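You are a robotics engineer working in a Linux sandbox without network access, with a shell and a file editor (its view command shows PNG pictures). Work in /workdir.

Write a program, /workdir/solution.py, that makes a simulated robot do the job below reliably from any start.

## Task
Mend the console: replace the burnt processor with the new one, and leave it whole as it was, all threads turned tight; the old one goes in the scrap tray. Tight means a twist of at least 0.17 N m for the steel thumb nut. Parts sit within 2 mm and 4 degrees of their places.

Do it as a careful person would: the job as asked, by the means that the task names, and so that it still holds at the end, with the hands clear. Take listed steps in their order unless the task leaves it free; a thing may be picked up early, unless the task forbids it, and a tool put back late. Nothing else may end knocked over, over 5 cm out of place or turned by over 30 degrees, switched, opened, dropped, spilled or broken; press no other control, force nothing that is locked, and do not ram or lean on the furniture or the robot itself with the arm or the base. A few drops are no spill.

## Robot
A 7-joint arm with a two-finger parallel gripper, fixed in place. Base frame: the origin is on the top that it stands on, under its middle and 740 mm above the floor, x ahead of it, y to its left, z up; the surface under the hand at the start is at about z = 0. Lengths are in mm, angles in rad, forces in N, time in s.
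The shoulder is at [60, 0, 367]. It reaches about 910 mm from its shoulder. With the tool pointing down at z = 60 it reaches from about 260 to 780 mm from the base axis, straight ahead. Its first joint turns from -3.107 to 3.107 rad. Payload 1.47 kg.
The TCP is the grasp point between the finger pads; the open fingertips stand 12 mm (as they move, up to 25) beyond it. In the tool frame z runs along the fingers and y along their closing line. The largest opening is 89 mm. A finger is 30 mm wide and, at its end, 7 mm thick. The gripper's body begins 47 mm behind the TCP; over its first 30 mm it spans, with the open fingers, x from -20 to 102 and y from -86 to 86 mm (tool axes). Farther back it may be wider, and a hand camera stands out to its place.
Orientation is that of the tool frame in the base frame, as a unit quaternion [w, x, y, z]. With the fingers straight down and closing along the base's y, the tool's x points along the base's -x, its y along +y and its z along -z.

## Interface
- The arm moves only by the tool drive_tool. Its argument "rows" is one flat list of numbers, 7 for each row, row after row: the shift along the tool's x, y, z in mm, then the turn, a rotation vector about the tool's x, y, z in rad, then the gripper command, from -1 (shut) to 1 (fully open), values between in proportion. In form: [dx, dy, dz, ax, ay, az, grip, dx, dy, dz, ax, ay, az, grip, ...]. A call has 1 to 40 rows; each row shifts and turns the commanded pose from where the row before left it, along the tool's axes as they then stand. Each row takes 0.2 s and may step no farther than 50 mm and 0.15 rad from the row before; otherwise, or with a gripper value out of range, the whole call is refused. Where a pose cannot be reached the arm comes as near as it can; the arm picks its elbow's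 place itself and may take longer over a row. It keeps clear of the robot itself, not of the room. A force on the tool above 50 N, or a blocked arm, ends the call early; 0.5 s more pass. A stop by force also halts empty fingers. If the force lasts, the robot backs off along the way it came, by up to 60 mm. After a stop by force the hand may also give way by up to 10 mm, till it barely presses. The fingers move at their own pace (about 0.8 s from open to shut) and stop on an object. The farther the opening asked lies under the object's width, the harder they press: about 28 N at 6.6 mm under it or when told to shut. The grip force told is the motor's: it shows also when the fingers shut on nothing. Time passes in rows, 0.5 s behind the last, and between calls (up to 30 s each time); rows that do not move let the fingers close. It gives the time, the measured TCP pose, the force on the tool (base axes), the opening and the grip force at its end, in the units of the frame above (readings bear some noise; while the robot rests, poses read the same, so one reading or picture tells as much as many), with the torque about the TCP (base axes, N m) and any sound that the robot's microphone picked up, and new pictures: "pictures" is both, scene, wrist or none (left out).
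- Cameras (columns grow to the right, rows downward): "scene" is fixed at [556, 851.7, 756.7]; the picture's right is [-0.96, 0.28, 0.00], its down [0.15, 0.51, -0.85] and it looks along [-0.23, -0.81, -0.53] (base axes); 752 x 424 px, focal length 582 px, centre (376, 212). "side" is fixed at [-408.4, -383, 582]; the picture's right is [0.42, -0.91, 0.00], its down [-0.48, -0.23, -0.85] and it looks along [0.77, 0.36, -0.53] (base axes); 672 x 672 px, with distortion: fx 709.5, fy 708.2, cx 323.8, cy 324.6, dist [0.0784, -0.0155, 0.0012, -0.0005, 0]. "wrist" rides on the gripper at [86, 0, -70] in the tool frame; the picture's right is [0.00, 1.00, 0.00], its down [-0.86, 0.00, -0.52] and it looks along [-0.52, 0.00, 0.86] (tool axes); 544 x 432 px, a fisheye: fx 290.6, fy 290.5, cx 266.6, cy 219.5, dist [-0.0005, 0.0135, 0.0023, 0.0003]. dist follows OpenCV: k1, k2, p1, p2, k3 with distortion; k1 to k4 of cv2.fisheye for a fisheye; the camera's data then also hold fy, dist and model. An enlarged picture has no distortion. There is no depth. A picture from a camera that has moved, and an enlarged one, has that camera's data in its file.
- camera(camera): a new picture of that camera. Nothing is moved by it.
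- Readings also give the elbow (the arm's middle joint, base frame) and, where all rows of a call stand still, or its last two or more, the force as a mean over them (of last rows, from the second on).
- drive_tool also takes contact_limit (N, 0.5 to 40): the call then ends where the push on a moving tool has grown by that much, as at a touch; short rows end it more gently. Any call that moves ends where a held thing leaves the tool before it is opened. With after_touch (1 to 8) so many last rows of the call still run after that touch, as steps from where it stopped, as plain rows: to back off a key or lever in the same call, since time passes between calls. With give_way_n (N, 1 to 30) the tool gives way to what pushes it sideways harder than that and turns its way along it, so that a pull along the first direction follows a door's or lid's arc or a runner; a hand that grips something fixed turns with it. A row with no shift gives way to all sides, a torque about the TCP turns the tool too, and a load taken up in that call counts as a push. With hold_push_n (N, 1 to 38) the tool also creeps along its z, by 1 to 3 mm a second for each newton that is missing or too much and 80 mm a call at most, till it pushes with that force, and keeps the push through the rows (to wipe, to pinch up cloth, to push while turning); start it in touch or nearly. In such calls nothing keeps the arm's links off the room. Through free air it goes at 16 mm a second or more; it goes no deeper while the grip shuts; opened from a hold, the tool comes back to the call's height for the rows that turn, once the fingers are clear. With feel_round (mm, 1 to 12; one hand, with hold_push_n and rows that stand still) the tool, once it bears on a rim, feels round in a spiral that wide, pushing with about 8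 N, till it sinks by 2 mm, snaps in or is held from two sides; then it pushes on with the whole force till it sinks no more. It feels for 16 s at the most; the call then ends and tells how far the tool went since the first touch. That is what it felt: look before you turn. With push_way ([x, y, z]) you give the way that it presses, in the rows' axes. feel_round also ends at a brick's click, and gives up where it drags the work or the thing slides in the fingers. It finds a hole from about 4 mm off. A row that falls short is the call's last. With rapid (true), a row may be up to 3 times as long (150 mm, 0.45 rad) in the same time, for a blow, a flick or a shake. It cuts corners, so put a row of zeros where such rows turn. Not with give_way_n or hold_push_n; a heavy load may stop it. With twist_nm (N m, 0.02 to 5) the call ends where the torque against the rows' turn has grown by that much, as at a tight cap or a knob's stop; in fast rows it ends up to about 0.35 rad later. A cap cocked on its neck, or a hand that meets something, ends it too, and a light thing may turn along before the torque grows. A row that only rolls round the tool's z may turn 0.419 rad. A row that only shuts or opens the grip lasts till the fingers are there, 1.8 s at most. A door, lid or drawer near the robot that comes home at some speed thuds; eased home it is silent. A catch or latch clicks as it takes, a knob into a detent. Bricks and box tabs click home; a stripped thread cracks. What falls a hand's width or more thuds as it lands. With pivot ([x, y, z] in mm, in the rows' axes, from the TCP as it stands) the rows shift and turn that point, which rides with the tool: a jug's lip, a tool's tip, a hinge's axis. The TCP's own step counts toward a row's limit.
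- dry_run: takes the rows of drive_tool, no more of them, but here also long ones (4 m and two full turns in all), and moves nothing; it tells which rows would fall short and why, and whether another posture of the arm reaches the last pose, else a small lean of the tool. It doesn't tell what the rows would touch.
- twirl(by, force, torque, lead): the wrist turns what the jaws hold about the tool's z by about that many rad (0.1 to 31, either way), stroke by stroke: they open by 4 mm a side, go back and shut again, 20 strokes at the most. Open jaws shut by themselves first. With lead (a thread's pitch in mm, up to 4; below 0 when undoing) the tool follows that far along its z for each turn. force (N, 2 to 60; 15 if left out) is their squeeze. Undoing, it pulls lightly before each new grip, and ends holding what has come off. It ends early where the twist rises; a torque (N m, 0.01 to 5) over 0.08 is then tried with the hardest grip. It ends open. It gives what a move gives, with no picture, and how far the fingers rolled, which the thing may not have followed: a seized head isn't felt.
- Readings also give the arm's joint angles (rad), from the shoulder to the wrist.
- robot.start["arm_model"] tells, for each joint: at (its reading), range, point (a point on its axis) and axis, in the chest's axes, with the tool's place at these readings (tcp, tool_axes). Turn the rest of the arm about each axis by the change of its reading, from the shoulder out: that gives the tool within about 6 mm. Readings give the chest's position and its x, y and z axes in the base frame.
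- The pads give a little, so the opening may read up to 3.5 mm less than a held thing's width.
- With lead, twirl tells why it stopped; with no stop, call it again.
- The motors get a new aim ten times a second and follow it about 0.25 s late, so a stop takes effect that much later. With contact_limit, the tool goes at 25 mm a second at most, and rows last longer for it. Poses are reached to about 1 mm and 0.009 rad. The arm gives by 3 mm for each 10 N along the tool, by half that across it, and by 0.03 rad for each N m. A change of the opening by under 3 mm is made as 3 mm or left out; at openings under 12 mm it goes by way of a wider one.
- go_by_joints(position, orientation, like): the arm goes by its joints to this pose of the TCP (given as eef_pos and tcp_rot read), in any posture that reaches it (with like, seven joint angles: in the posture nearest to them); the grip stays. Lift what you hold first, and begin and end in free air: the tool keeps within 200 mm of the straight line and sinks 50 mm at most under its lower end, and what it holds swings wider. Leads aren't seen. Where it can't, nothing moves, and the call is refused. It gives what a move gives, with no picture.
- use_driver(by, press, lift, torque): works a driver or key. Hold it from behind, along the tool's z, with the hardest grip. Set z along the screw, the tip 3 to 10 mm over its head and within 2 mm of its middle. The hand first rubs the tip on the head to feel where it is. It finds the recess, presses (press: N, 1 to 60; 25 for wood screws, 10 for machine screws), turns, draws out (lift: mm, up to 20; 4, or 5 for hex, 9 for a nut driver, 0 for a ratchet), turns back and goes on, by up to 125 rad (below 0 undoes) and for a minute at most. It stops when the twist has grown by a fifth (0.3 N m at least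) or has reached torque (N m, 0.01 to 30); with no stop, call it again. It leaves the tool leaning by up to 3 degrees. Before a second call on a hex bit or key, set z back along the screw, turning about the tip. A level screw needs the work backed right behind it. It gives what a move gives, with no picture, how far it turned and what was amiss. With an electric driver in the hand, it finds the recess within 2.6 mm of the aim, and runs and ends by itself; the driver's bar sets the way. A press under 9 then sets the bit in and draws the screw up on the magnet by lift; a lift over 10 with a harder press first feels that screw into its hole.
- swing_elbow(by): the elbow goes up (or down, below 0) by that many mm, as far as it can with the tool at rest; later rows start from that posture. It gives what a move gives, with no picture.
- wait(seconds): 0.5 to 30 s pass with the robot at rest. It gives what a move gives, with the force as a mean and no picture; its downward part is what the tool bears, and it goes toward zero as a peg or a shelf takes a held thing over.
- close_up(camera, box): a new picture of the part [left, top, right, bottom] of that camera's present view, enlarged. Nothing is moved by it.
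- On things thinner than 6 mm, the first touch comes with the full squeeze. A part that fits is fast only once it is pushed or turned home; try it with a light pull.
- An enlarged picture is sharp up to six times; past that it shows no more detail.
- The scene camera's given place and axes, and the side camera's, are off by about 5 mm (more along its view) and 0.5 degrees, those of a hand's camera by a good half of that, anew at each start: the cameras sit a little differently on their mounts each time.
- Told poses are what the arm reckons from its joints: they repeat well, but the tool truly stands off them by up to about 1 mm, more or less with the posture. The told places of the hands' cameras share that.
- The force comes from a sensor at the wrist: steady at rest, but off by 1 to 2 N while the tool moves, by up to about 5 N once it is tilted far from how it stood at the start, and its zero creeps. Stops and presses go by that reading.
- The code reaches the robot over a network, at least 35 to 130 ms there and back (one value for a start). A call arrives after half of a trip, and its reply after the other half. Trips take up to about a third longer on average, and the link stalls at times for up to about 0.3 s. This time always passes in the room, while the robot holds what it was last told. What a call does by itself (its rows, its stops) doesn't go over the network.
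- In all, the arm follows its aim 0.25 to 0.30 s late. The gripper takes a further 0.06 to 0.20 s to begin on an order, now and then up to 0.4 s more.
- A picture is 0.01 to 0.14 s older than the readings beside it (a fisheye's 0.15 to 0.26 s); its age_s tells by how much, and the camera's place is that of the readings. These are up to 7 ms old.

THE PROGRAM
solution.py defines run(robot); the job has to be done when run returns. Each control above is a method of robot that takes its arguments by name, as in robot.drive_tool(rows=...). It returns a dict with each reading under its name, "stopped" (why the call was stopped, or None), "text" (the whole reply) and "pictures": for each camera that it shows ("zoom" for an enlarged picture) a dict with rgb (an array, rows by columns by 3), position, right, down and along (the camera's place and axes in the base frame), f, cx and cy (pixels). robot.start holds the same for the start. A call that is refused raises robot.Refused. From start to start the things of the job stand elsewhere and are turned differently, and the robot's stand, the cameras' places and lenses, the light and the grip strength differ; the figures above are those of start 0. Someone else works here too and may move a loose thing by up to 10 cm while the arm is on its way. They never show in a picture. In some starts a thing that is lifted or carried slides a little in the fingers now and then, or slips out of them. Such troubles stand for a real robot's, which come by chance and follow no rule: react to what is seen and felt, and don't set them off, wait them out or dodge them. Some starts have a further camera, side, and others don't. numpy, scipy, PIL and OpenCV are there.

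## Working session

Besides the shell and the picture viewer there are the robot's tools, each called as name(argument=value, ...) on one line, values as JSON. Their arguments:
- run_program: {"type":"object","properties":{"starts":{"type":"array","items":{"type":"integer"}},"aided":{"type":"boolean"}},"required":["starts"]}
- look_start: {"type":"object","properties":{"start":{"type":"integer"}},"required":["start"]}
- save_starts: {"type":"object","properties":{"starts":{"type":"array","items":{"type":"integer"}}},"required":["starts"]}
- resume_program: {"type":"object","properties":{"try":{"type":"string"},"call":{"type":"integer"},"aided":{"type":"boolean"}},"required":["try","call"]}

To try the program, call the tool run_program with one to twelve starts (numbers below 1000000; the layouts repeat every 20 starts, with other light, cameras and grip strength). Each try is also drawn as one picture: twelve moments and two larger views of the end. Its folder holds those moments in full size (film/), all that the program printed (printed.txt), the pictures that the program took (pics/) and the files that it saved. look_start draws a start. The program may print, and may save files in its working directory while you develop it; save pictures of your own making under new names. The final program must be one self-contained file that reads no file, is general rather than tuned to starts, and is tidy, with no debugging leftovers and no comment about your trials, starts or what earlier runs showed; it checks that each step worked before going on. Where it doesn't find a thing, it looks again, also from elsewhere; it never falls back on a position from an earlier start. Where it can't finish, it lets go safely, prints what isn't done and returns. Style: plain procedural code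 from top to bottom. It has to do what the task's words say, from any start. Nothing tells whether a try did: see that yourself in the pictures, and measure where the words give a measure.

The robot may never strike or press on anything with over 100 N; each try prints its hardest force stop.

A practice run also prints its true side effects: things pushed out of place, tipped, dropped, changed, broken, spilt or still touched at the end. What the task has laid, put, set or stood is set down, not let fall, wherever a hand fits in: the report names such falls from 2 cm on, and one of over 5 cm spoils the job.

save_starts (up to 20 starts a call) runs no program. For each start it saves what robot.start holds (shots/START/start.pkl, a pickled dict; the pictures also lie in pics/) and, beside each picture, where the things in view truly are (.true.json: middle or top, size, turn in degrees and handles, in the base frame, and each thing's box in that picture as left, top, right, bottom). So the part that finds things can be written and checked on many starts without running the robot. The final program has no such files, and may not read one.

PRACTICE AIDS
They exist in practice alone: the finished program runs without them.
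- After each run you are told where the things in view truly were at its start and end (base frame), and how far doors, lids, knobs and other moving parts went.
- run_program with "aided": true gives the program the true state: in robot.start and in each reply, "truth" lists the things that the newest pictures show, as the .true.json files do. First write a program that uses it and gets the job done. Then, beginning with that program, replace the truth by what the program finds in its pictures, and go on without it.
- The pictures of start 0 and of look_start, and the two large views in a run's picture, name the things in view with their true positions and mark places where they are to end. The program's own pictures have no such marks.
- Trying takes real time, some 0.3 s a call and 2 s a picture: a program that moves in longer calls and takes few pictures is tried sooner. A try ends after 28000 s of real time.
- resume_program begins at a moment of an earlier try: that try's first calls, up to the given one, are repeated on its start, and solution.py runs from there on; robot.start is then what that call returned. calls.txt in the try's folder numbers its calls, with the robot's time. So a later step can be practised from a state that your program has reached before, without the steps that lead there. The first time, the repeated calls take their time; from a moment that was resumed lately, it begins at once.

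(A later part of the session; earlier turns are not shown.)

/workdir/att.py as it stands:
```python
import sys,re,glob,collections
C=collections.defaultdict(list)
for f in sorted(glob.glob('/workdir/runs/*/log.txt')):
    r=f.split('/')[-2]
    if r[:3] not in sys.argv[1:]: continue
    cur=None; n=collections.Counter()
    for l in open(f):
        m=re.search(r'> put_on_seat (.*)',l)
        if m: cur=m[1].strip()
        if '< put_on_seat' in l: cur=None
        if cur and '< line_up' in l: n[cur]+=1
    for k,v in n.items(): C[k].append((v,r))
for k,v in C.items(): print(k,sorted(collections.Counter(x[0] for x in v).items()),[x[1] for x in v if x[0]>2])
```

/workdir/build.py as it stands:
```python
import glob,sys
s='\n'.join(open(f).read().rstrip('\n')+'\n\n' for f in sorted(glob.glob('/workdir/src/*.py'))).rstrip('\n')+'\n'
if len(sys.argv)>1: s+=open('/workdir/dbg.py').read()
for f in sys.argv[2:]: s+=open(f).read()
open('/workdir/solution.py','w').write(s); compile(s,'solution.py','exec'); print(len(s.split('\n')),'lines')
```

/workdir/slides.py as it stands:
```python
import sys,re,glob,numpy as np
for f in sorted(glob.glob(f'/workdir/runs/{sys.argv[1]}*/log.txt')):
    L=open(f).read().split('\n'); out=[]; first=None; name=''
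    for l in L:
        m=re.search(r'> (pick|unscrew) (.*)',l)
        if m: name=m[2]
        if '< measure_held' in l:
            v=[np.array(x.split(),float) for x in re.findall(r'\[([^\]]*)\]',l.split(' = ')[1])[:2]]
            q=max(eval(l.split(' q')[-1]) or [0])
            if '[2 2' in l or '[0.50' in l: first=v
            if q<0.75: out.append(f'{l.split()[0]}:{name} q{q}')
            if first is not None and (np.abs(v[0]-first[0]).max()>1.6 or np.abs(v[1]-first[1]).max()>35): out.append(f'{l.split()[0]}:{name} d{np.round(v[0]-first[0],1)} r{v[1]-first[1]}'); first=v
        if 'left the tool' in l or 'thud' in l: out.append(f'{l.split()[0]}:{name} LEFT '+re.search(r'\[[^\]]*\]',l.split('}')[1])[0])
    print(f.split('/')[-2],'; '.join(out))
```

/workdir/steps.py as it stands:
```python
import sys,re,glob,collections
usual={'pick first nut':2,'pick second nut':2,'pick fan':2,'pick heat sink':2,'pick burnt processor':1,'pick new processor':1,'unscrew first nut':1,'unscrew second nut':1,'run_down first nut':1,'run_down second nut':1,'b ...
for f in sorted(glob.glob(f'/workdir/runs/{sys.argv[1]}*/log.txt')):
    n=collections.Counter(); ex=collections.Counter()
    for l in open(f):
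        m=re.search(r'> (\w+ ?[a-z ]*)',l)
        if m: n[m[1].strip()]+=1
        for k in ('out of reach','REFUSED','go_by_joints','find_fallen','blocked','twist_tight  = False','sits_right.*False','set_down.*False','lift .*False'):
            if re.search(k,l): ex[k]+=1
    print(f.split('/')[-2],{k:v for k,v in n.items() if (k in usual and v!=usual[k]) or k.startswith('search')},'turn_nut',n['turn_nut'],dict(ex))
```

run_program(starts=[23,31,39,41,69,71,66,75,81,86,144,150], aided=true)

```text
start 23: the program ran to its end; ended at 1342 s after 914 calls; force stops 0; side effects: none; picture: runs/040_start23/film.png
truly, at the start (base frame, mm): new processor middle [416.0, 122.0, 15.0], turned -135.0 degrees; heat sink middle [356.0, -102.0, 47.0], turned -135.0 degrees; cooling fan middle [356.0, -102.0, 62.0], turned -135.0 degrees; steel thumb nut middle [396.0, -62.0, 76.0], turned -135.0 degrees; steel thumb nut middle [317.0, -141.0, 76.0], turned -135.0 degrees; burnt processor middle [356.0, -102.0, 24.0], turned -135.0 degrees; scrap tray top [226.0, -249.0, 4.0], turned 17.0 degrees; red patch lead middle [585.0, 219.0, 3.0]; open console middle [366.0, -112.0, 42.0], turned -135.0 degrees; red plug middle [650.0, 129.0, 6.0], turned 45.0 degrees
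truly, at the end (base frame, mm): new processor middle [356.0, -102.0, 24.0], turned -135.0 degrees; heat sink middle [356.0, -102.0, 47.0], turned -135.0 degrees; cooling fan middle [357.0, -102.0, 62.0], turned -135.0 degrees; steel thumb nut middle [396.0, -62.0, 76.0], turned 56.0 degrees; steel thumb nut middle [316.0, -141.0, 76.0], turned -32.0 degrees; burnt processor middle [225.0, -250.0, 9.0], turned -163.0 degrees; scrap tray top [226.0, -249.0, 4.0], turned 17.0 degrees; scrap tray middle [226.0, -249.0, 11.0], turned -163.0 degrees; memory card middle [132.0, -388.0, 37.0], turned -135.0 degrees; sound card middle [100.0, -420.0, 37.0], turned -135.0 degrees; open console middle [366.0, -112.0, 42.0], turned -135.0 degrees; processor card middle [68.0, -452.0, 37.0], turned -135.0 degrees; leaflet middle [522.0, -288.0, 133.0], turned -134.0 degrees; video card middle [-17.0, -353.0, 37.0], turned -135.0 degrees
The fan is no longer in the fingers and has to be found again.
The console is mended, and the burnt processor is in the scrap tray.
t 1342.4 calls 914

start 31: the program ran to its end; ended at 1327 s after 909 calls; force stops 0; side effects: none; picture: runs/040_start31/film.png
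truly, at the start (base frame, mm): new processor middle [416.0, 122.0, 15.0], turned -135.0 degrees; heat sink middle [356.0, -102.0, 47.0], turned -135.0 degrees; cooling fan middle [356.0, -102.0, 62.0], turned -135.0 degrees; steel thumb nut middle [396.0, -62.0, 76.0], turned -135.0 degrees; steel thumb nut middle [317.0, -141.0, 76.0], turned -135.0 degrees; burnt processor middle [356.0, -102.0, 24.0], turned -135.0 degrees; scrap tray top [245.0, -278.0, 4.0], turned 54.0 degrees; open console middle [366.0, -112.0, 42.0], turned -135.0 degrees; red plug middle [650.0, 129.0, 6.0], turned 45.0 degrees; red patch lead middle [585.0, 219.0, 3.0]; red plug middle [674.0, 153.0, 6.0], turned 45.0 degrees; leaflet middle [534.0, -251.0, 133.0], turned -135.0 degrees; blue plug middle [699.0, 179.0, 6.0], turned 45.0 degrees; blue patch lead middle [634.0, 268.0, 3.0]; blue plug middle [723.0, 203.0, 6.0], turned 45.0 degrees
truly, at the end (base frame, mm): new processor middle [356.0, -101.0, 24.0], turned -135.0 degrees; heat sink middle [356.0, -101.0, 47.0], turned -135.0 degrees; cooling fan middle [356.0, -101.0, 62.0], turned -135.0 degrees; steel thumb nut middle [395.0, -61.0, 76.0], turned 82.0 degrees; steel thumb nut middle [316.0, -141.0, 76.0], turned 68.0 degrees; burnt processor middle [247.0, -281.0, 9.0], turned 145.0 degrees; scrap tray top [245.0, -278.0, 4.0], turned 54.0 degrees; scrap tray middle [245.0, -278.0, 11.0], turned -126.0 degrees; memory card middle [132.0, -388.0, 37.0], turned -135.0 degrees; sound card middle [100.0, -420.0, 37.0], turned -135.0 degrees; open console middle [365.0, -111.0, 42.0], turned -135.0 degrees; processor card middle [68.0, -452.0, 37.0], turned -135.0 degrees; leaflet middle [534.0, -251.0, 133.0], turned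 -135.0 degrees; video card middle [-17.0, -353.0, 37.0], turned -135.0 degrees
The console is mended, and the burnt processor is in the scrap tray.
t 1327.0 calls 909

start 39: the program ran to its end; ended at 1346 s after 922 calls; force stops 0; side effects: none; picture: runs/040_start39/film.png
truly, at the start (base frame, mm): new processor middle [380.0, 157.0, 15.0], turned -135.0 degrees; heat sink middle [321.0, -67.0, 47.0], turned -135.0 degrees; cooling fan middle [321.0, -67.0, 62.0], turned -135.0 degrees; steel thumb nut middle [361.0, -27.0, 76.0], turned -135.0 degrees; steel thumb nut middle [281.0, -106.0, 76.0], turned -135.0 degrees; scrap tray top [234.0, -296.0, 4.0], turned 51.0 degrees; red plug middle [615.0, 165.0, 6.0], turned 45.0 degrees; red patch lead middle [549.0, 254.0, 3.0]; red plug middle [639.0, 189.0, 6.0], turned 45.0 degrees; open console middle [331.0, -76.0, 42.0], turned -135.0 degrees; blue plug middle [664.0, 214.0, 6.0], turned 45.0 degrees; blue patch lead middle [598.0, 303.0, 3.0]; leaflet middle [545.0, -207.0, 133.0], turned -135.0 degrees; blue plug middle [688.0, 238.0, 6.0], turned 45.0 degrees
truly, at the end (base frame, mm): new processor middle [320.0, -66.0, 24.0], turned -135.0 degrees; heat sink middle [320.0, -66.0, 47.0], turned -135.0 degrees; cooling fan middle [320.0, -66.0, 62.0], turned -135.0 degrees; steel thumb nut middle [359.0, -26.0, 76.0], turned 81.0 degrees; steel thumb nut middle [280.0, -105.0, 76.0], turned 88.0 degrees; burnt processor middle [233.0, -296.0, 9.0], turned 142.0 degrees; scrap tray top [234.0, -296.0, 4.0], turned 51.0 degrees; scrap tray middle [234.0, -296.0, 11.0], turned -129.0 degrees; memory card middle [97.0, -353.0, 37.0], turned -135.0 degrees; sound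 card middle [65.0, -385.0, 37.0], turned -135.0 degrees; processor card middle [33.0, -417.0, 37.0], turned -135.0 degrees; open console middle [330.0, -76.0, 42.0], turned -135.0 degrees; video card middle [-52.0, -318.0, 37.0], turned -135.0 degrees; leaflet middle [545.0, -207.0, 133.0], turned -135.0 degrees
The heat sink is no longer in the fingers and has to be found again.
The console is mended, and the burnt processor is in the scrap tray.
t 1346.4 calls 922

start 41: the program ran to its end; ended at 1370 s after 1010 calls; force stops 0; side effects: none; picture: runs/040_start41/film.png
truly, at the start (base frame, mm): new processor middle [730.0, -208.0, 15.0], turned -180.0 degrees; heat sink middle [530.0, -324.0, 47.0], turned 180.0 degrees; cooling fan middle [530.0, -324.0, 62.0], turned -180.0 degrees; steel thumb nut middle [586.0, -324.0, 76.0], turned -180.0 degrees; steel thumb nut middle [474.0, -324.0, 76.0], turned -180.0 degrees; scrap tray top [315.0, -254.0, 4.0], turned 32.0 degrees
truly, at the end (base frame, mm): new processor middle [530.0, -323.0, 24.0], turned -180.0 degrees; heat sink middle [530.0, -324.0, 47.0], turned -180.0 degrees; cooling fan middle [530.0, -324.0, 62.0], turned -180.0 degrees; steel thumb nut middle [586.0, -323.0, 76.0], turned 33.0 degrees; steel thumb nut middle [474.0, -323.0, 76.0], turned -20.0 degrees; burnt processor middle [316.0, -252.0, 9.0], turned 122.0 degrees; scrap tray top [316.0, -254.0, 4.0], turned 32.0 degrees; scrap tray middle [316.0, -254.0, 11.0], turned -148.0 degrees; memory card middle [169.0, -368.0, 37.0], turned -180.0 degrees; sound card middle [124.0, -368.0, 37.0], turned -180.0 degrees; video card middle [89.0, -238.0, 37.0], turned -180.0 degrees; open console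 middle [530.0, -337.0, 42.0], turned -180.0 degrees; processor card middle [79.0, -368.0, 37.0], turned -180.0 degrees
The fan is no longer in the fingers and has to be found again.
The fan is no longer in the fingers and has to be found again.
The fan is no longer in the fingers and has to be found again.
The console is mended, and the burnt processor is in the scrap tray.
t 1369.9 calls 1010

start 69: the program ran to its end; ended at 1290 s after 928 calls; force stops 0; side effects: none; picture: runs/040_start69/film.png
truly, at the start (base frame, mm): new processor middle [734.0, 440.0, 15.0], turned -135.0 degrees; heat sink middle [675.0, 216.0, 47.0], turned -135.0 degrees; cooling fan middle [675.0, 216.0, 62.0], turned -135.0 degrees; steel thumb nut middle [714.0, 256.0, 76.0], turned -135.0 degrees; steel thumb nut middle [635.0, 177.0, 76.0], turned -135.0 degrees; scrap tray top [465.0, 107.0, 4.0], turned 58.0 degrees; video card middle [302.0, -35.0, 37.0], turned -135.0 degrees; scrap tray middle [465.0, 107.0, 11.0], turned -122.0 degrees; memory card middle [450.0, -70.0, 37.0], turned -135.0 degrees; sound card middle [418.0, -102.0, 37.0], turned -135.0 degrees; processor card middle [387.0, -134.0, 37.0], turned -135.0 degrees
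truly, at the end (base frame, mm): new processor middle [675.0, 216.0, 24.0], turned -135.0 degrees; heat sink middle [675.0, 216.0, 47.0], turned -135.0 degrees; cooling fan middle [675.0, 217.0, 62.0], turned -135.0 degrees; steel thumb nut middle [714.0, 256.0, 76.0], turned 74.0 degrees; steel thumb nut middle [635.0, 177.0, 76.0], turned 55.0 degrees; burnt processor middle [465.0, 106.0, 9.0], turned -122.0 degrees; scrap tray top [466.0, 107.0, 4.0], turned 58.0 degrees; scrap tray middle [466.0, 107.0, 11.0], turned -122.0 degrees; memory card middle [450.0, -70.0, 37.0], turned -135.0 degrees; sound card middle [418.0, -102.0, 37.0], turned -135.0 degrees; video card middle [302.0, -35.0, 37.0], turned -135.0 degrees; processor card middle [387.0, -134.0, 37.0], turned -135.0 degrees; open console middle [684.0, 206.0, 42.0], turned -135.0 degrees; leaflet middle [865.0, 67.0, 133.0], turned -134.0 degrees
The console is mended, and the burnt processor is in the scrap tray.
t 1290.3 calls 928

start 71: the program ran to its end; ended at 1241 s after 885 calls; force stops 0; side effects: none; picture: runs/040_start71/film.png
truly, at the start (base frame, mm): new processor middle [416.0, 122.0, 15.0], turned -135.0 degrees; heat sink middle [356.0, -102.0, 47.0], turned -135.0 degrees; cooling fan middle [356.0, -102.0, 62.0], turned -135.0 degrees; steel thumb nut middle [396.0, -62.0, 76.0], turned -135.0 degrees; steel thumb nut middle [317.0, -141.0, 76.0], turned -135.0 degrees; scrap tray top [245.0, -278.0, 4.0], turned 54.0 degrees; scrap tray middle [245.0, -278.0, 11.0], turned -126.0 degrees; memory card middle [132.0, -388.0, 37.0], turned -135.0 degrees; sound card middle [100.0, -420.0, 37.0], turned -135.0 degrees; processor card middle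 [68.0, -452.0, 37.0], turned -135.0 degrees; leaflet middle [534.0, -251.0, 133.0], turned -135.0 degrees; open console middle [366.0, -112.0, 42.0], turned -135.0 degrees; video card middle [-17.0, -353.0, 37.0], turned -135.0 degrees
truly, at the end (base frame, mm): new processor middle [356.0, -102.0, 24.0], turned -135.0 degrees; heat sink middle [355.0, -102.0, 47.0], turned -135.0 degrees; cooling fan middle [356.0, -102.0, 62.0], turned -135.0 degrees; steel thumb nut middle [395.0, -62.0, 76.0], turned 77.0 degrees; steel thumb nut middle [316.0, -141.0, 76.0], turned 88.0 degrees; burnt processor middle [247.0, -279.0, 9.0], turned 144.0 degrees; scrap tray top [245.0, -278.0, 4.0], turned 54.0 degrees; scrap tray middle [245.0, -278.0, 11.0], turned -126.0 degrees; memory card middle [132.0, -388.0, 37.0], turned -135.0 degrees; sound card middle [100.0, -420.0, 37.0], turned -135.0 degrees; open console middle [365.0, -112.0, 42.0], turned -135.0 degrees; processor card middle [68.0, -452.0, 37.0], turned -135.0 degrees; leaflet middle [534.0, -251.0, 133.0], turned -135.0 degrees; video card middle [-17.0, -353.0, 37.0], turned -135.0 degrees
The console is mended, and the burnt processor is in the scrap tray.
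t 1241.4 calls 885

start 66: the program ran to its end; ended at 1367 s after 923 calls; force stops 0; side effects: none; picture: runs/040_start66/film.png
truly, at the start (base frame, mm): new processor middle [734.0, 440.0, 15.0], turned -135.0 degrees; heat sink middle [675.0, 216.0, 47.0], turned -135.0 degrees; cooling fan middle [675.0, 216.0, 62.0], turned -135.0 degrees; steel thumb nut middle [714.0, 256.0, 76.0], turned -135.0 degrees; steel thumb nut middle [635.0, 177.0, 76.0], turned -135.0 degrees; scrap tray top [453.0, 108.0, 4.0], turned 49.0 degrees; scrap tray middle [453.0, 108.0, 11.0], turned -131.0 degrees; memory card middle [450.0, -70.0, 37.0], turned -135.0 degrees; video card middle [302.0, -35.0, 37.0], turned -135.0 degrees; sound card middle [418.0, -102.0, 37.0], turned -135.0 degrees; processor card middle [387.0, -134.0, 37.0], turned -135.0 degrees; open console middle [685.0, 206.0, 42.0], turned -135.0 degrees; leaflet middle [773.0, 9.0, 133.0], turned -133.0 degrees
truly, at the end (base frame, mm): new processor middle [674.0, 216.0, 24.0], turned -135.0 degrees; heat sink middle [673.0, 216.0, 47.0], turned -135.0 degrees; cooling fan middle [674.0, 217.0, 62.0], turned -135.0 degrees; steel thumb nut middle [713.0, 256.0, 76.0], turned 77.0 degrees; steel thumb nut middle [634.0, 177.0, 76.0], turned 23.0 degrees; burnt processor middle [453.0, 108.0, 9.0], turned -130.0 degrees; scrap tray top [453.0, 108.0, 4.0], turned 49.0 degrees; scrap tray middle [453.0, 108.0, 11.0], turned -131.0 degrees; memory card middle [450.0, -70.0, 37.0], turned -135.0 degrees; video card middle [302.0, -35.0, 37.0], turned -135.0 degrees; sound card middle [418.0, -102.0, 37.0], turned -135.0 degrees; processor card middle [387.0, -134.0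, 37.0], turned -135.0 degrees; open console middle [683.0, 207.0, 42.0], turned -135.0 degrees; leaflet middle [773.0, 9.0, 133.0], turned -133.0 degrees
The console is mended, and the burnt processor is in the scrap tray.
t 1367.0 calls 923

start 75: the program ran to its end; ended at 1271 s after 905 calls; force stops 0; side effects: none; picture: runs/040_start75/film.png
truly, at the start (base frame, mm): new processor middle [663.0, 369.0, 15.0], turned -135.0 degrees; heat sink middle [604.0, 146.0, 47.0], turned -135.0 degrees; cooling fan middle [604.0, 146.0, 62.0], turned -135.0 degrees; steel thumb nut middle [644.0, 185.0, 76.0], turned -135.0 degrees; steel thumb nut middle [564.0, 106.0, 76.0], turned -135.0 degrees; burnt processor middle [604.0, 146.0, 24.0], turned -135.0 degrees; scrap tray top [458.0, 11.0, 4.0], turned 61.0 degrees
truly, at the end (base frame, mm): new processor middle [604.0, 145.0, 24.0], turned -135.0 degrees; heat sink middle [604.0, 146.0, 47.0], turned -135.0 degrees; cooling fan middle [604.0, 145.0, 62.0], turned -135.0 degrees; steel thumb nut middle [643.0, 185.0, 76.0], turned 86.0 degrees; steel thumb nut middle [564.0, 106.0, 76.0], turned 4.0 degrees; burnt processor middle [459.0, 11.0, 9.0], turned -118.0 degrees; scrap tray top [458.0, 12.0, 4.0], turned 61.0 degrees; scrap tray middle [458.0, 12.0, 11.0], turned -119.0 degrees; memory card middle [380.0, -141.0, 37.0], turned -135.0 degrees; sound card middle [348.0, -173.0, 37.0], turned -135.0 degrees; open console middle [613.0, 136.0, 42.0], turned -135.0 degrees; video card middle [231.0, -106.0, 37.0], turned -135.0 degrees; processor card middle [316.0, -205.0, 37.0], turned -135.0 degrees; leaflet middle [812.0, 43.0, 133.0], turned -133.0 degrees
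The console is mended, and the burnt processor is in the scrap tray.
t 1271.4 calls 905

start 81: the program ran to its end; ended at 1301 s after 884 calls; force stops 0; side effects: none; picture: runs/040_start81/film.png
truly, at the start (base frame, mm): new processor middle [730.0, -208.0, 15.0], turned -180.0 degrees; heat sink middle [530.0, -324.0, 47.0], turned 180.0 degrees; cooling fan middle [530.0, -324.0, 62.0], turned -180.0 degrees; steel thumb nut middle [586.0, -324.0, 76.0], turned -180.0 degrees; steel thumb nut middle [474.0, -324.0, 76.0], turned -180.0 degrees; scrap tray top [315.0, -254.0, 4.0], turned 32.0 degrees; memory card middle [169.0, -368.0, 37.0], turned -180.0 degrees; sound card middle [124.0, -368.0, 37.0], turned -180.0 degrees; processor card middle [79.0, -368.0, 37.0], turned -180.0 degrees; video card middle [89.0, -238.0, 37.0], turned -180.0 degrees; scrap tray middle [315.0, -254.0, 11.0], turned -148.0 degrees; guide comb middle [-100.0, -253.0, 18.0], turned -180.0 degrees; guide comb middle [-100.0, -208.0, 18.0], turned -180.0 degrees; leaflet middle [-110.0, -577.0, 133.0], turned 180.0 degrees; locking bar middle [-100.0, -164.0, 13.0], turned 180.0 degrees; open console middle [530.0, -338.0, 42.0], turned -180.0 degrees
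truly, at the end (base frame, mm): new processor middle [530.0, -323.0, 24.0], turned -180.0 degrees; heat sink middle [529.0, -324.0, 47.0], turned -180.0 degrees; cooling fan middle [530.0, -324.0, 62.0], turned -180.0 degrees; steel thumb nut middle [585.0, -323.0, 76.0], turned 30.0 degrees; steel thumb nut middle [473.0, -323.0, 76.0], turned -19.0 degrees; burnt processor middle [315.0, -254.0, 9.0], turned 123.0 degrees; scrap tray top [315.0, -254.0, 4.0], turned 32.0 degrees; scrap tray middle [315.0, -254.0, 11.0], turned -148.0 degrees; memory card middle [169.0, -368.0, 37.0], turned -180.0 degrees; sound card middle [124.0, -368.0, 37.0], turned -180.0 degrees; video card middle [89.0, -238.0, 37.0], turned -180.0 degrees; open console middle [529.0, -337.0, 42.0], turned -180.0 degrees; processor card middle [79.0, -368.0, 37.0], turned -180.0 degrees
The console is mended, and the burnt processor is in the scrap tray.
t 1301.2 calls 884

start 86: the program ran to its end; ended at 1313 s after 932 calls; force stops 0; side effects: none; picture: runs/040_start86/film.png
truly, at the start (base frame, mm): new processor middle [734.0, 440.0, 15.0], turned -135.0 degrees; heat sink middle [675.0, 216.0, 47.0], turned -135.0 degrees; cooling fan middle [675.0, 216.0, 62.0], turned -135.0 degrees; steel thumb nut middle [714.0, 256.0, 76.0], turned -135.0 degrees; steel thumb nut middle [635.0, 177.0, 76.0], turned -135.0 degrees; scrap tray top [453.0, 108.0, 4.0], turned 49.0 degrees; scrap tray middle [453.0, 108.0, 11.0], turned -131.0 degrees; video card middle [302.0, -35.0, 37.0], turned -135.0 degrees
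truly, at the end (base frame, mm): new processor middle [674.0, 216.0, 24.0], turned -135.0 degrees; heat sink middle [674.0, 217.0, 47.0], turned -135.0 degrees; cooling fan middle [675.0, 216.0, 62.0], turned -135.0 degrees; steel thumb nut middle [713.0, 256.0, 76.0], turned 142.0 degrees; steel thumb nut middle [634.0, 177.0, 76.0], turned 16.0 degrees; burnt processor middle [454.0, 107.0, 9.0], turned -131.0 degrees; scrap tray top [454.0, 108.0, 4.0], turned 50.0 degrees; scrap tray middle [454.0, 108.0, 11.0], turned -130.0 degrees; memory card middle [450.0, -70.0, 37.0], turned -135.0 degrees; video card middle [302.0, -35.0, 37.0], turned -135.0 degrees; sound card middle [418.0, -102.0, 37.0], turned -135.0 degrees; processor card middle [387.0, -134.0, 37.0], turned -135.0 degrees; open console middle [684.0, 207.0, 42.0], turned -135.0 degrees; leaflet middle [773.0, 9.0, 133.0], turned -133.0 degrees
The fan is no longer in the fingers and has to be found again.
The first nut is no longer in the fingers and has to be found again.
The console is mended, and the burnt processor is in the scrap tray.
t 1313.2 calls 932

start 144: the program ran to its end; ended at 1221 s after 896 calls; force stops 0; side effects: none; picture: runs/040_start144/film.png
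truly, at the start (base frame, mm): new processor middle [663.0, 369.0, 15.0], turned -135.0 degrees; heat sink middle [604.0, 146.0, 47.0], turned -135.0 degrees; cooling fan middle [604.0, 146.0, 62.0], turned -135.0 degrees; steel thumb nut middle [644.0, 185.0, 76.0], turned -135.0 degrees; steel thumb nut middle [564.0, 106.0, 76.0], turned -135.0 degrees; scrap tray top [460.0, 38.0, 4.0], turned 42.0 degrees; open console middle [614.0, 136.0, 42.0], turned -135.0 degrees; scrap tray middle [460.0, 38.0, 11.0], turned -138.0 degrees
truly, at the end (base frame, mm): new processor middle [602.0, 146.0, 24.0], turned -135.0 degrees; heat sink middle [602.0, 146.0, 47.0], turned -135.0 degrees; cooling fan middle [603.0, 146.0, 62.0], turned -135.0 degrees; steel thumb nut middle [642.0, 185.0, 76.0], turned 94.0 degrees; steel thumb nut middle [562.0, 107.0, 76.0], turned 7.0 degrees; burnt processor middle [460.0, 39.0, 9.0], turned -138.0 degrees; scrap tray top [459.0, 38.0, 4.0], turned 42.0 degrees; scrap tray middle [459.0, 38.0, 11.0], turned -138.0 degrees; memory card middle [380.0, -141.0, 37.0], turned -135.0 degrees; open console middle [612.0, 136.0, 42.0], turned -135.0 degrees; sound card middle [348.0, -173.0, 37.0], turned -135.0 degrees; leaflet middle [704.0, -106.0, 133.0], turned -134.0 degrees; video card middle [231.0, -106.0, 37.0], turned -135.0 degrees; processor card middle [316.0, -205.0, 37.0], turned -135.0 degrees
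The fan is no longer in the fingers and has to be found again.
The console is mended, and the burnt processor is in the scrap tray.
t 1220.9 calls 896

start 150: the program ran to its end; ended at 1254 s after 881 calls; force stops 0; side effects: none; picture: runs/040_start150/film.png
truly, at the start (base frame, mm): new processor middle [730.0, -208.0, 15.0], turned -180.0 degrees; heat sink middle [530.0, -324.0, 47.0], turned 180.0 degrees; cooling fan middle [530.0, -324.0, 62.0], turned -180.0 degrees; steel thumb nut middle [586.0, -324.0, 76.0], turned -180.0 degrees; steel thumb nut middle [474.0, -324.0, 76.0], turned -180.0 degrees; scrap tray top [313.0, -285.0, 4.0], turned 13.0 degrees
truly, at the end (base frame, mm): new processor middle [529.0, -323.0, 24.0], turned -180.0 degrees; heat sink middle [530.0, -324.0, 47.0], turned -180.0 degrees; cooling fan middle [530.0, -324.0, 62.0], turned -180.0 degrees; steel thumb nut middle [586.0, -323.0, 76.0], turned 27.0 degrees; steel thumb nut middle [474.0, -323.0, 76.0], turned -16.0 degrees; burnt processor middle [313.0, -284.0, 9.0], turned -167.0 degrees; scrap tray top [313.0, -285.0, 4.0], turned 13.0 degrees; scrap tray middle [313.0, -285.0, 11.0], turned -167.0 degrees; memory card middle [169.0, -368.0, 37.0], turned -180.0 degrees; sound card middle [124.0, -368.0, 37.0], turned -180.0 degrees; video card middle [89.0, -238.0, 37.0], turned -180.0 degrees; processor card middle [79.0, -368.0, 37.0], turned -180.0 degrees; open console middle [530.0, -337.0, 42.0], turned -180.0 degrees; leaflet middle [543.0, -546.0, 133.0], turned 178.0 degrees
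The console is mended, and the burnt processor is in the scrap tray.
t 1254.3 calls 881
```

```bash
cd /workdir && python3 slides.py 040 | cut -c1-250; python3 steps.py 040 | cut -c1-200; python3 att.py 040; grep -n "LEFT\|left the tool\|thud\|> put_on first\|> take_off\|< tighten\|twist_tight\|stopped in row.*torque\|locate first nut" runs/040_start86/log.txt | cut -c1-210 | tail -32
```

```text
040_start144 293:fan LEFT [481.6, 275.2, 141.6]; 532:first nut d[ 0.  -0.  -3.6] r[0. 0. 0.]
040_start150 
040_start23 476:fan LEFT [342.6, -20.9, 140.8]; 740:second nut d[-0.   0.1 -2.3] r[0. 0. 0.]
040_start31 364:burnt processor d[0.3 0.1 5.1] r[ -2.  -4. -12.]; 721:second nut d[ 0.   0.2 -4. ] r[1. 1. 0.]
040_start39 258:second nut d[ 0.   0.1 -2. ] r[1. 0. 0.]; 317:heat sink LEFT [320.7, -65.9, 117.0]; 409:new processor d[0.1 0.2 2.9] r[ 0.  0. -3.]; 558:first nut d[ 0.   0.1 -2.7] r[1. 1. 0.]
040_start41 298:fan LEFT [528.6, -323.9, 136.2]; 495:heat sink d[ 0.2 -0.2  2.8] r[-3.  6. -1.]; 559:fan LEFT [461.0, -114.2, 95.5]
040_start66 352:burnt processor d[0.1 0.  5.9] r[ 0. -1. -4.]
040_start69 289:fan d[ 0.  -0.2  2.7] r[-2.  7. -3.]; 320:heat sink d[0.2 0.3 5.2] r[11.  3. -2.]
040_start71 
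040_start75 269:second nut d[-0.   0.1 -2.6] r[-1. -1.  0.]
040_start81 321:heat sink d[-0.2 -0.4  3.7] r[ 0. -3. -3.]
040_start86 347:burnt processor d[0.  0.  4.3] r[ -4. -10.   4.]; 485:fan LEFT [499.0, 338.3, 64.7]; 542:first nut LEFT [689.3, 285.6, 141.8]
040_start144 {} turn_nut 5 {'go_by_joints': 1, 'set_down.*False': 1}
040_start150 {} turn_nut 5 {'go_by_joints': 1}
040_start23 {'pick fan': 3} turn_nut 5 {'go_by_joints': 3}
040_start31 {'pick heat sink': 3} turn_nut 5 {'go_by_joints': 5, 'blocked': 1}
040_start39 {'pick heat sink': 3} turn_nut 5 {'go_by_joints': 2, 'lift .*False': 1}
040_start41 {'pick fan': 5} turn_nut 5 {'go_by_joints': 1, 'lift .*False': 3}
040_start66 {'pick new processor': 2} turn_nut 5 {'go_by_joints': 2}
040_start69 {'pick new processor': 2} turn_nut 5 {'go_by_joints': 1}
040_start71 {} turn_nut 5 {'go_by_joints': 1}
040_start75 {} turn_nut 5 {}
040_start81 {} turn_nut 5 {}
040_start86 {'pick first nut': 3, 'pick fan': 3, 'pick new processor': 2} turn_nut 5 {'lift .*False': 1}
new processor [(1, 10), (2, 2)] []
heat sink [(1, 12)] []
fan [(1, 12)] []
first nut [(1, 11), (2, 1)] []
second nut [(1, 10), (2, 2)] []
12:  29   92.5 > take_off first nut
16:  34   98.9 ...< locate first nut = P(713.7,258.0,70.3 y45.0 t0.1) q[0.92, 0.92, 0.94] T[714.0, 256.0, 76.0]y-135.0t0 T[635.0, 177.0, 76.0]y-135.0t0
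25: 119  218.3 ...< locate first nut = P(713.6,258.0,75.4 y45.1 t0.1) q[0.65, 0.91, 0.93] T[714.0, 256.0, 81.0]y90.0t0 T[635.0, 177.0, 76.0]y-135.0t0
43: 143  253.1 .< locate first nut = P(620.1,350.6,-0.0 y44.7 t0.0) q[0.87, 0.87, 0.87, 0.87] T[621.0, 349.0, 7.0]y90.0t0 T[635.0, 177.0, 76.0]y-135.0t0
45: 143  253.1 > take_off second nut
78: 266  418.5 > take_off fan
102: 295  460.4 > take_off heat sink
244: 485  726.1 ....! drive_tool {'contact_limit': 6} [499.0, 338.3, 64.7] w24.4 F[-0.7, -0.3, -0.6] j[ 0.1 -0. ] stopped in row 7: the held thing left the tool; the commanded pose is now the measured one
275: 526  780.8 > put_on first nut
278: 529  784.4 ...< locate first nut = P(620.1,350.8,-0.0 y44.7 t0.0) q[0.92, 0.92, 0.91, 0.92] T[621.0, 349.0, 7.0]y90.0t0 T[545.0, 271.0, 7.0]y87.0t0
287: 542  806.2 ..! drive_tool {} [689.3, 285.6, 141.8] w0.0 F[-0.2, -0.4, -0.3] j[ 0.1 -0.3] heard: thud | stopped in row 4: the held thing left the tool; the commanded pose is now the measured one
295: 554  818.3 ...< locate first nut = P(647.0,326.8,-0.0 y45.1 t0.0) q[0.89, 0.89, 0.89, 0.89] T[648.0, 325.0, 7.0]y90.0t0 T[545.0, 271.0, 7.0]y87.0t0
316: 593  865.6 ..< locate first nut = P(713.6,258.5,74.9 y45.2 t0.1) q[0.92, 0.9, 0.91] T[714.0, 256.0, 81.0]y150.0t0 T[545.0, 271.0, 7.0]y87.0t0
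322: 598  869.6 ..< locate first nut = P(713.6,258.5,74.9 y45.2 t0.1) q[0.89, 0.9, 0.89] T[714.0, 256.0, 81.0]y150.0t0 T[545.0, 271.0, 7.0]y87.0t0
326: 687  998.7 ..! drive_tool {} [712.4, 257.8, 97.7] w23.9 F[-0.5, 0.0, -0.7] j[-0.1  1.1] stopped in row 7: the torque grew by the amount asked; the commanded pose is now the measured one
327: 688  999.7 .< turn_nut -6.95 = stopped in row 7: the torque grew by the 
330: 693 1004.8 .< locate first nut = P(713.4,258.4,69.6 y45.3 t0.0) q[0.83, 0.84, 0.53] T[714.0, 256.0, 76.0]y178.0t0 T[545.0, 271.0, 7.0]y87.0t0
335: 698 1008.8 ..< locate first nut = P(713.4,258.4,69.6 y45.3 t0.1) q[0.89, 0.88, 0.57] T[714.0, 256.0, 76.0]y178.0t0 T[545.0, 271.0, 7.0]y87.0t0
375: 853 1216.5 ..! drive_tool {} [633.7, 178.6, 99.6] w24.8 F[0.9, 0.0, -1.0] j[ 0.3 -0.8] stopped in row 2: the torque grew by the amount asked; the commanded pose is now the measured one
376: 854 1217.5 .< turn_nut -6.86 = stopped in row 2: the torque grew by the 
387: 874 1243.9 ..! drive_tool {} [634.2, 178.8, 98.2] w23.9 F[0.1, 0.2, -0.7] j[ 0.1 -0.1] stopped in row 20: the torque grew by the amount asked; the commanded pose is now the measured one
388: 875 1245.1 .< twist_tight  = True 
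392: 880 1249.1 < tighten second nut = None 
396: 885 1253.9 ..< locate first nut = P(713.1,258.6,70.6 y45.1 t0.1) q[0.94, 0.93, 0.94] T[713.0, 256.0, 76.0]y179.0t0 T[634.0, 177.0, 76.0]y16.0t0
399: 893 1269.0 ..! drive_tool {} [712.7, 258.0, 98.9] w23.9 F[0.2, 0.0, -1.1] j[ 0.2 -0.7] stopped in row 11: the torque grew by the amount asked; the commanded pose is now the measured one
400: 894 1270.2 .< twist_tight  = True 
403: 899 1275.5 .< locate first nut = P(712.9,258.5,70.4 y45.1 t0.1) q[0.87, 0.87, 0.83] T[713.0, 256.0, 76.0]y142.0t0 T[634.0, 177.0, 76.0]y16.0t0
404: 899 1275.5 < tighten first nut = None 
411: 919 1298.5 ..! drive_tool {} [633.7, 178.2, 98.2] w23.9 F[-1.0, 0.2, -0.3] j[ 0.3 -1. ] stopped in row 5: the torque grew by the amount asked; the commanded pose is now the measured one
412: 920 1299.5 .< twist_tight  = True 
416: 925 1304.8 < tighten second nut = None 
```

```bash
cd /workdir && python3 build.py && cp -r src src_v10 && cp solution.py final_v10.py && awk 'length>120' solution.py | wc -l; grep -n "truth\|open(\|pickle\|_log\|print(" solution.py
```

```text
1524 lines
0
1056:        print(f"The {name} is no longer in the fingers and has to be found again.")
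1519:        print("The console is mended, and the burnt processor is in the scrap tray.")
1522:        print(f"Stopped: {trouble}. Not done: {left}.")
```

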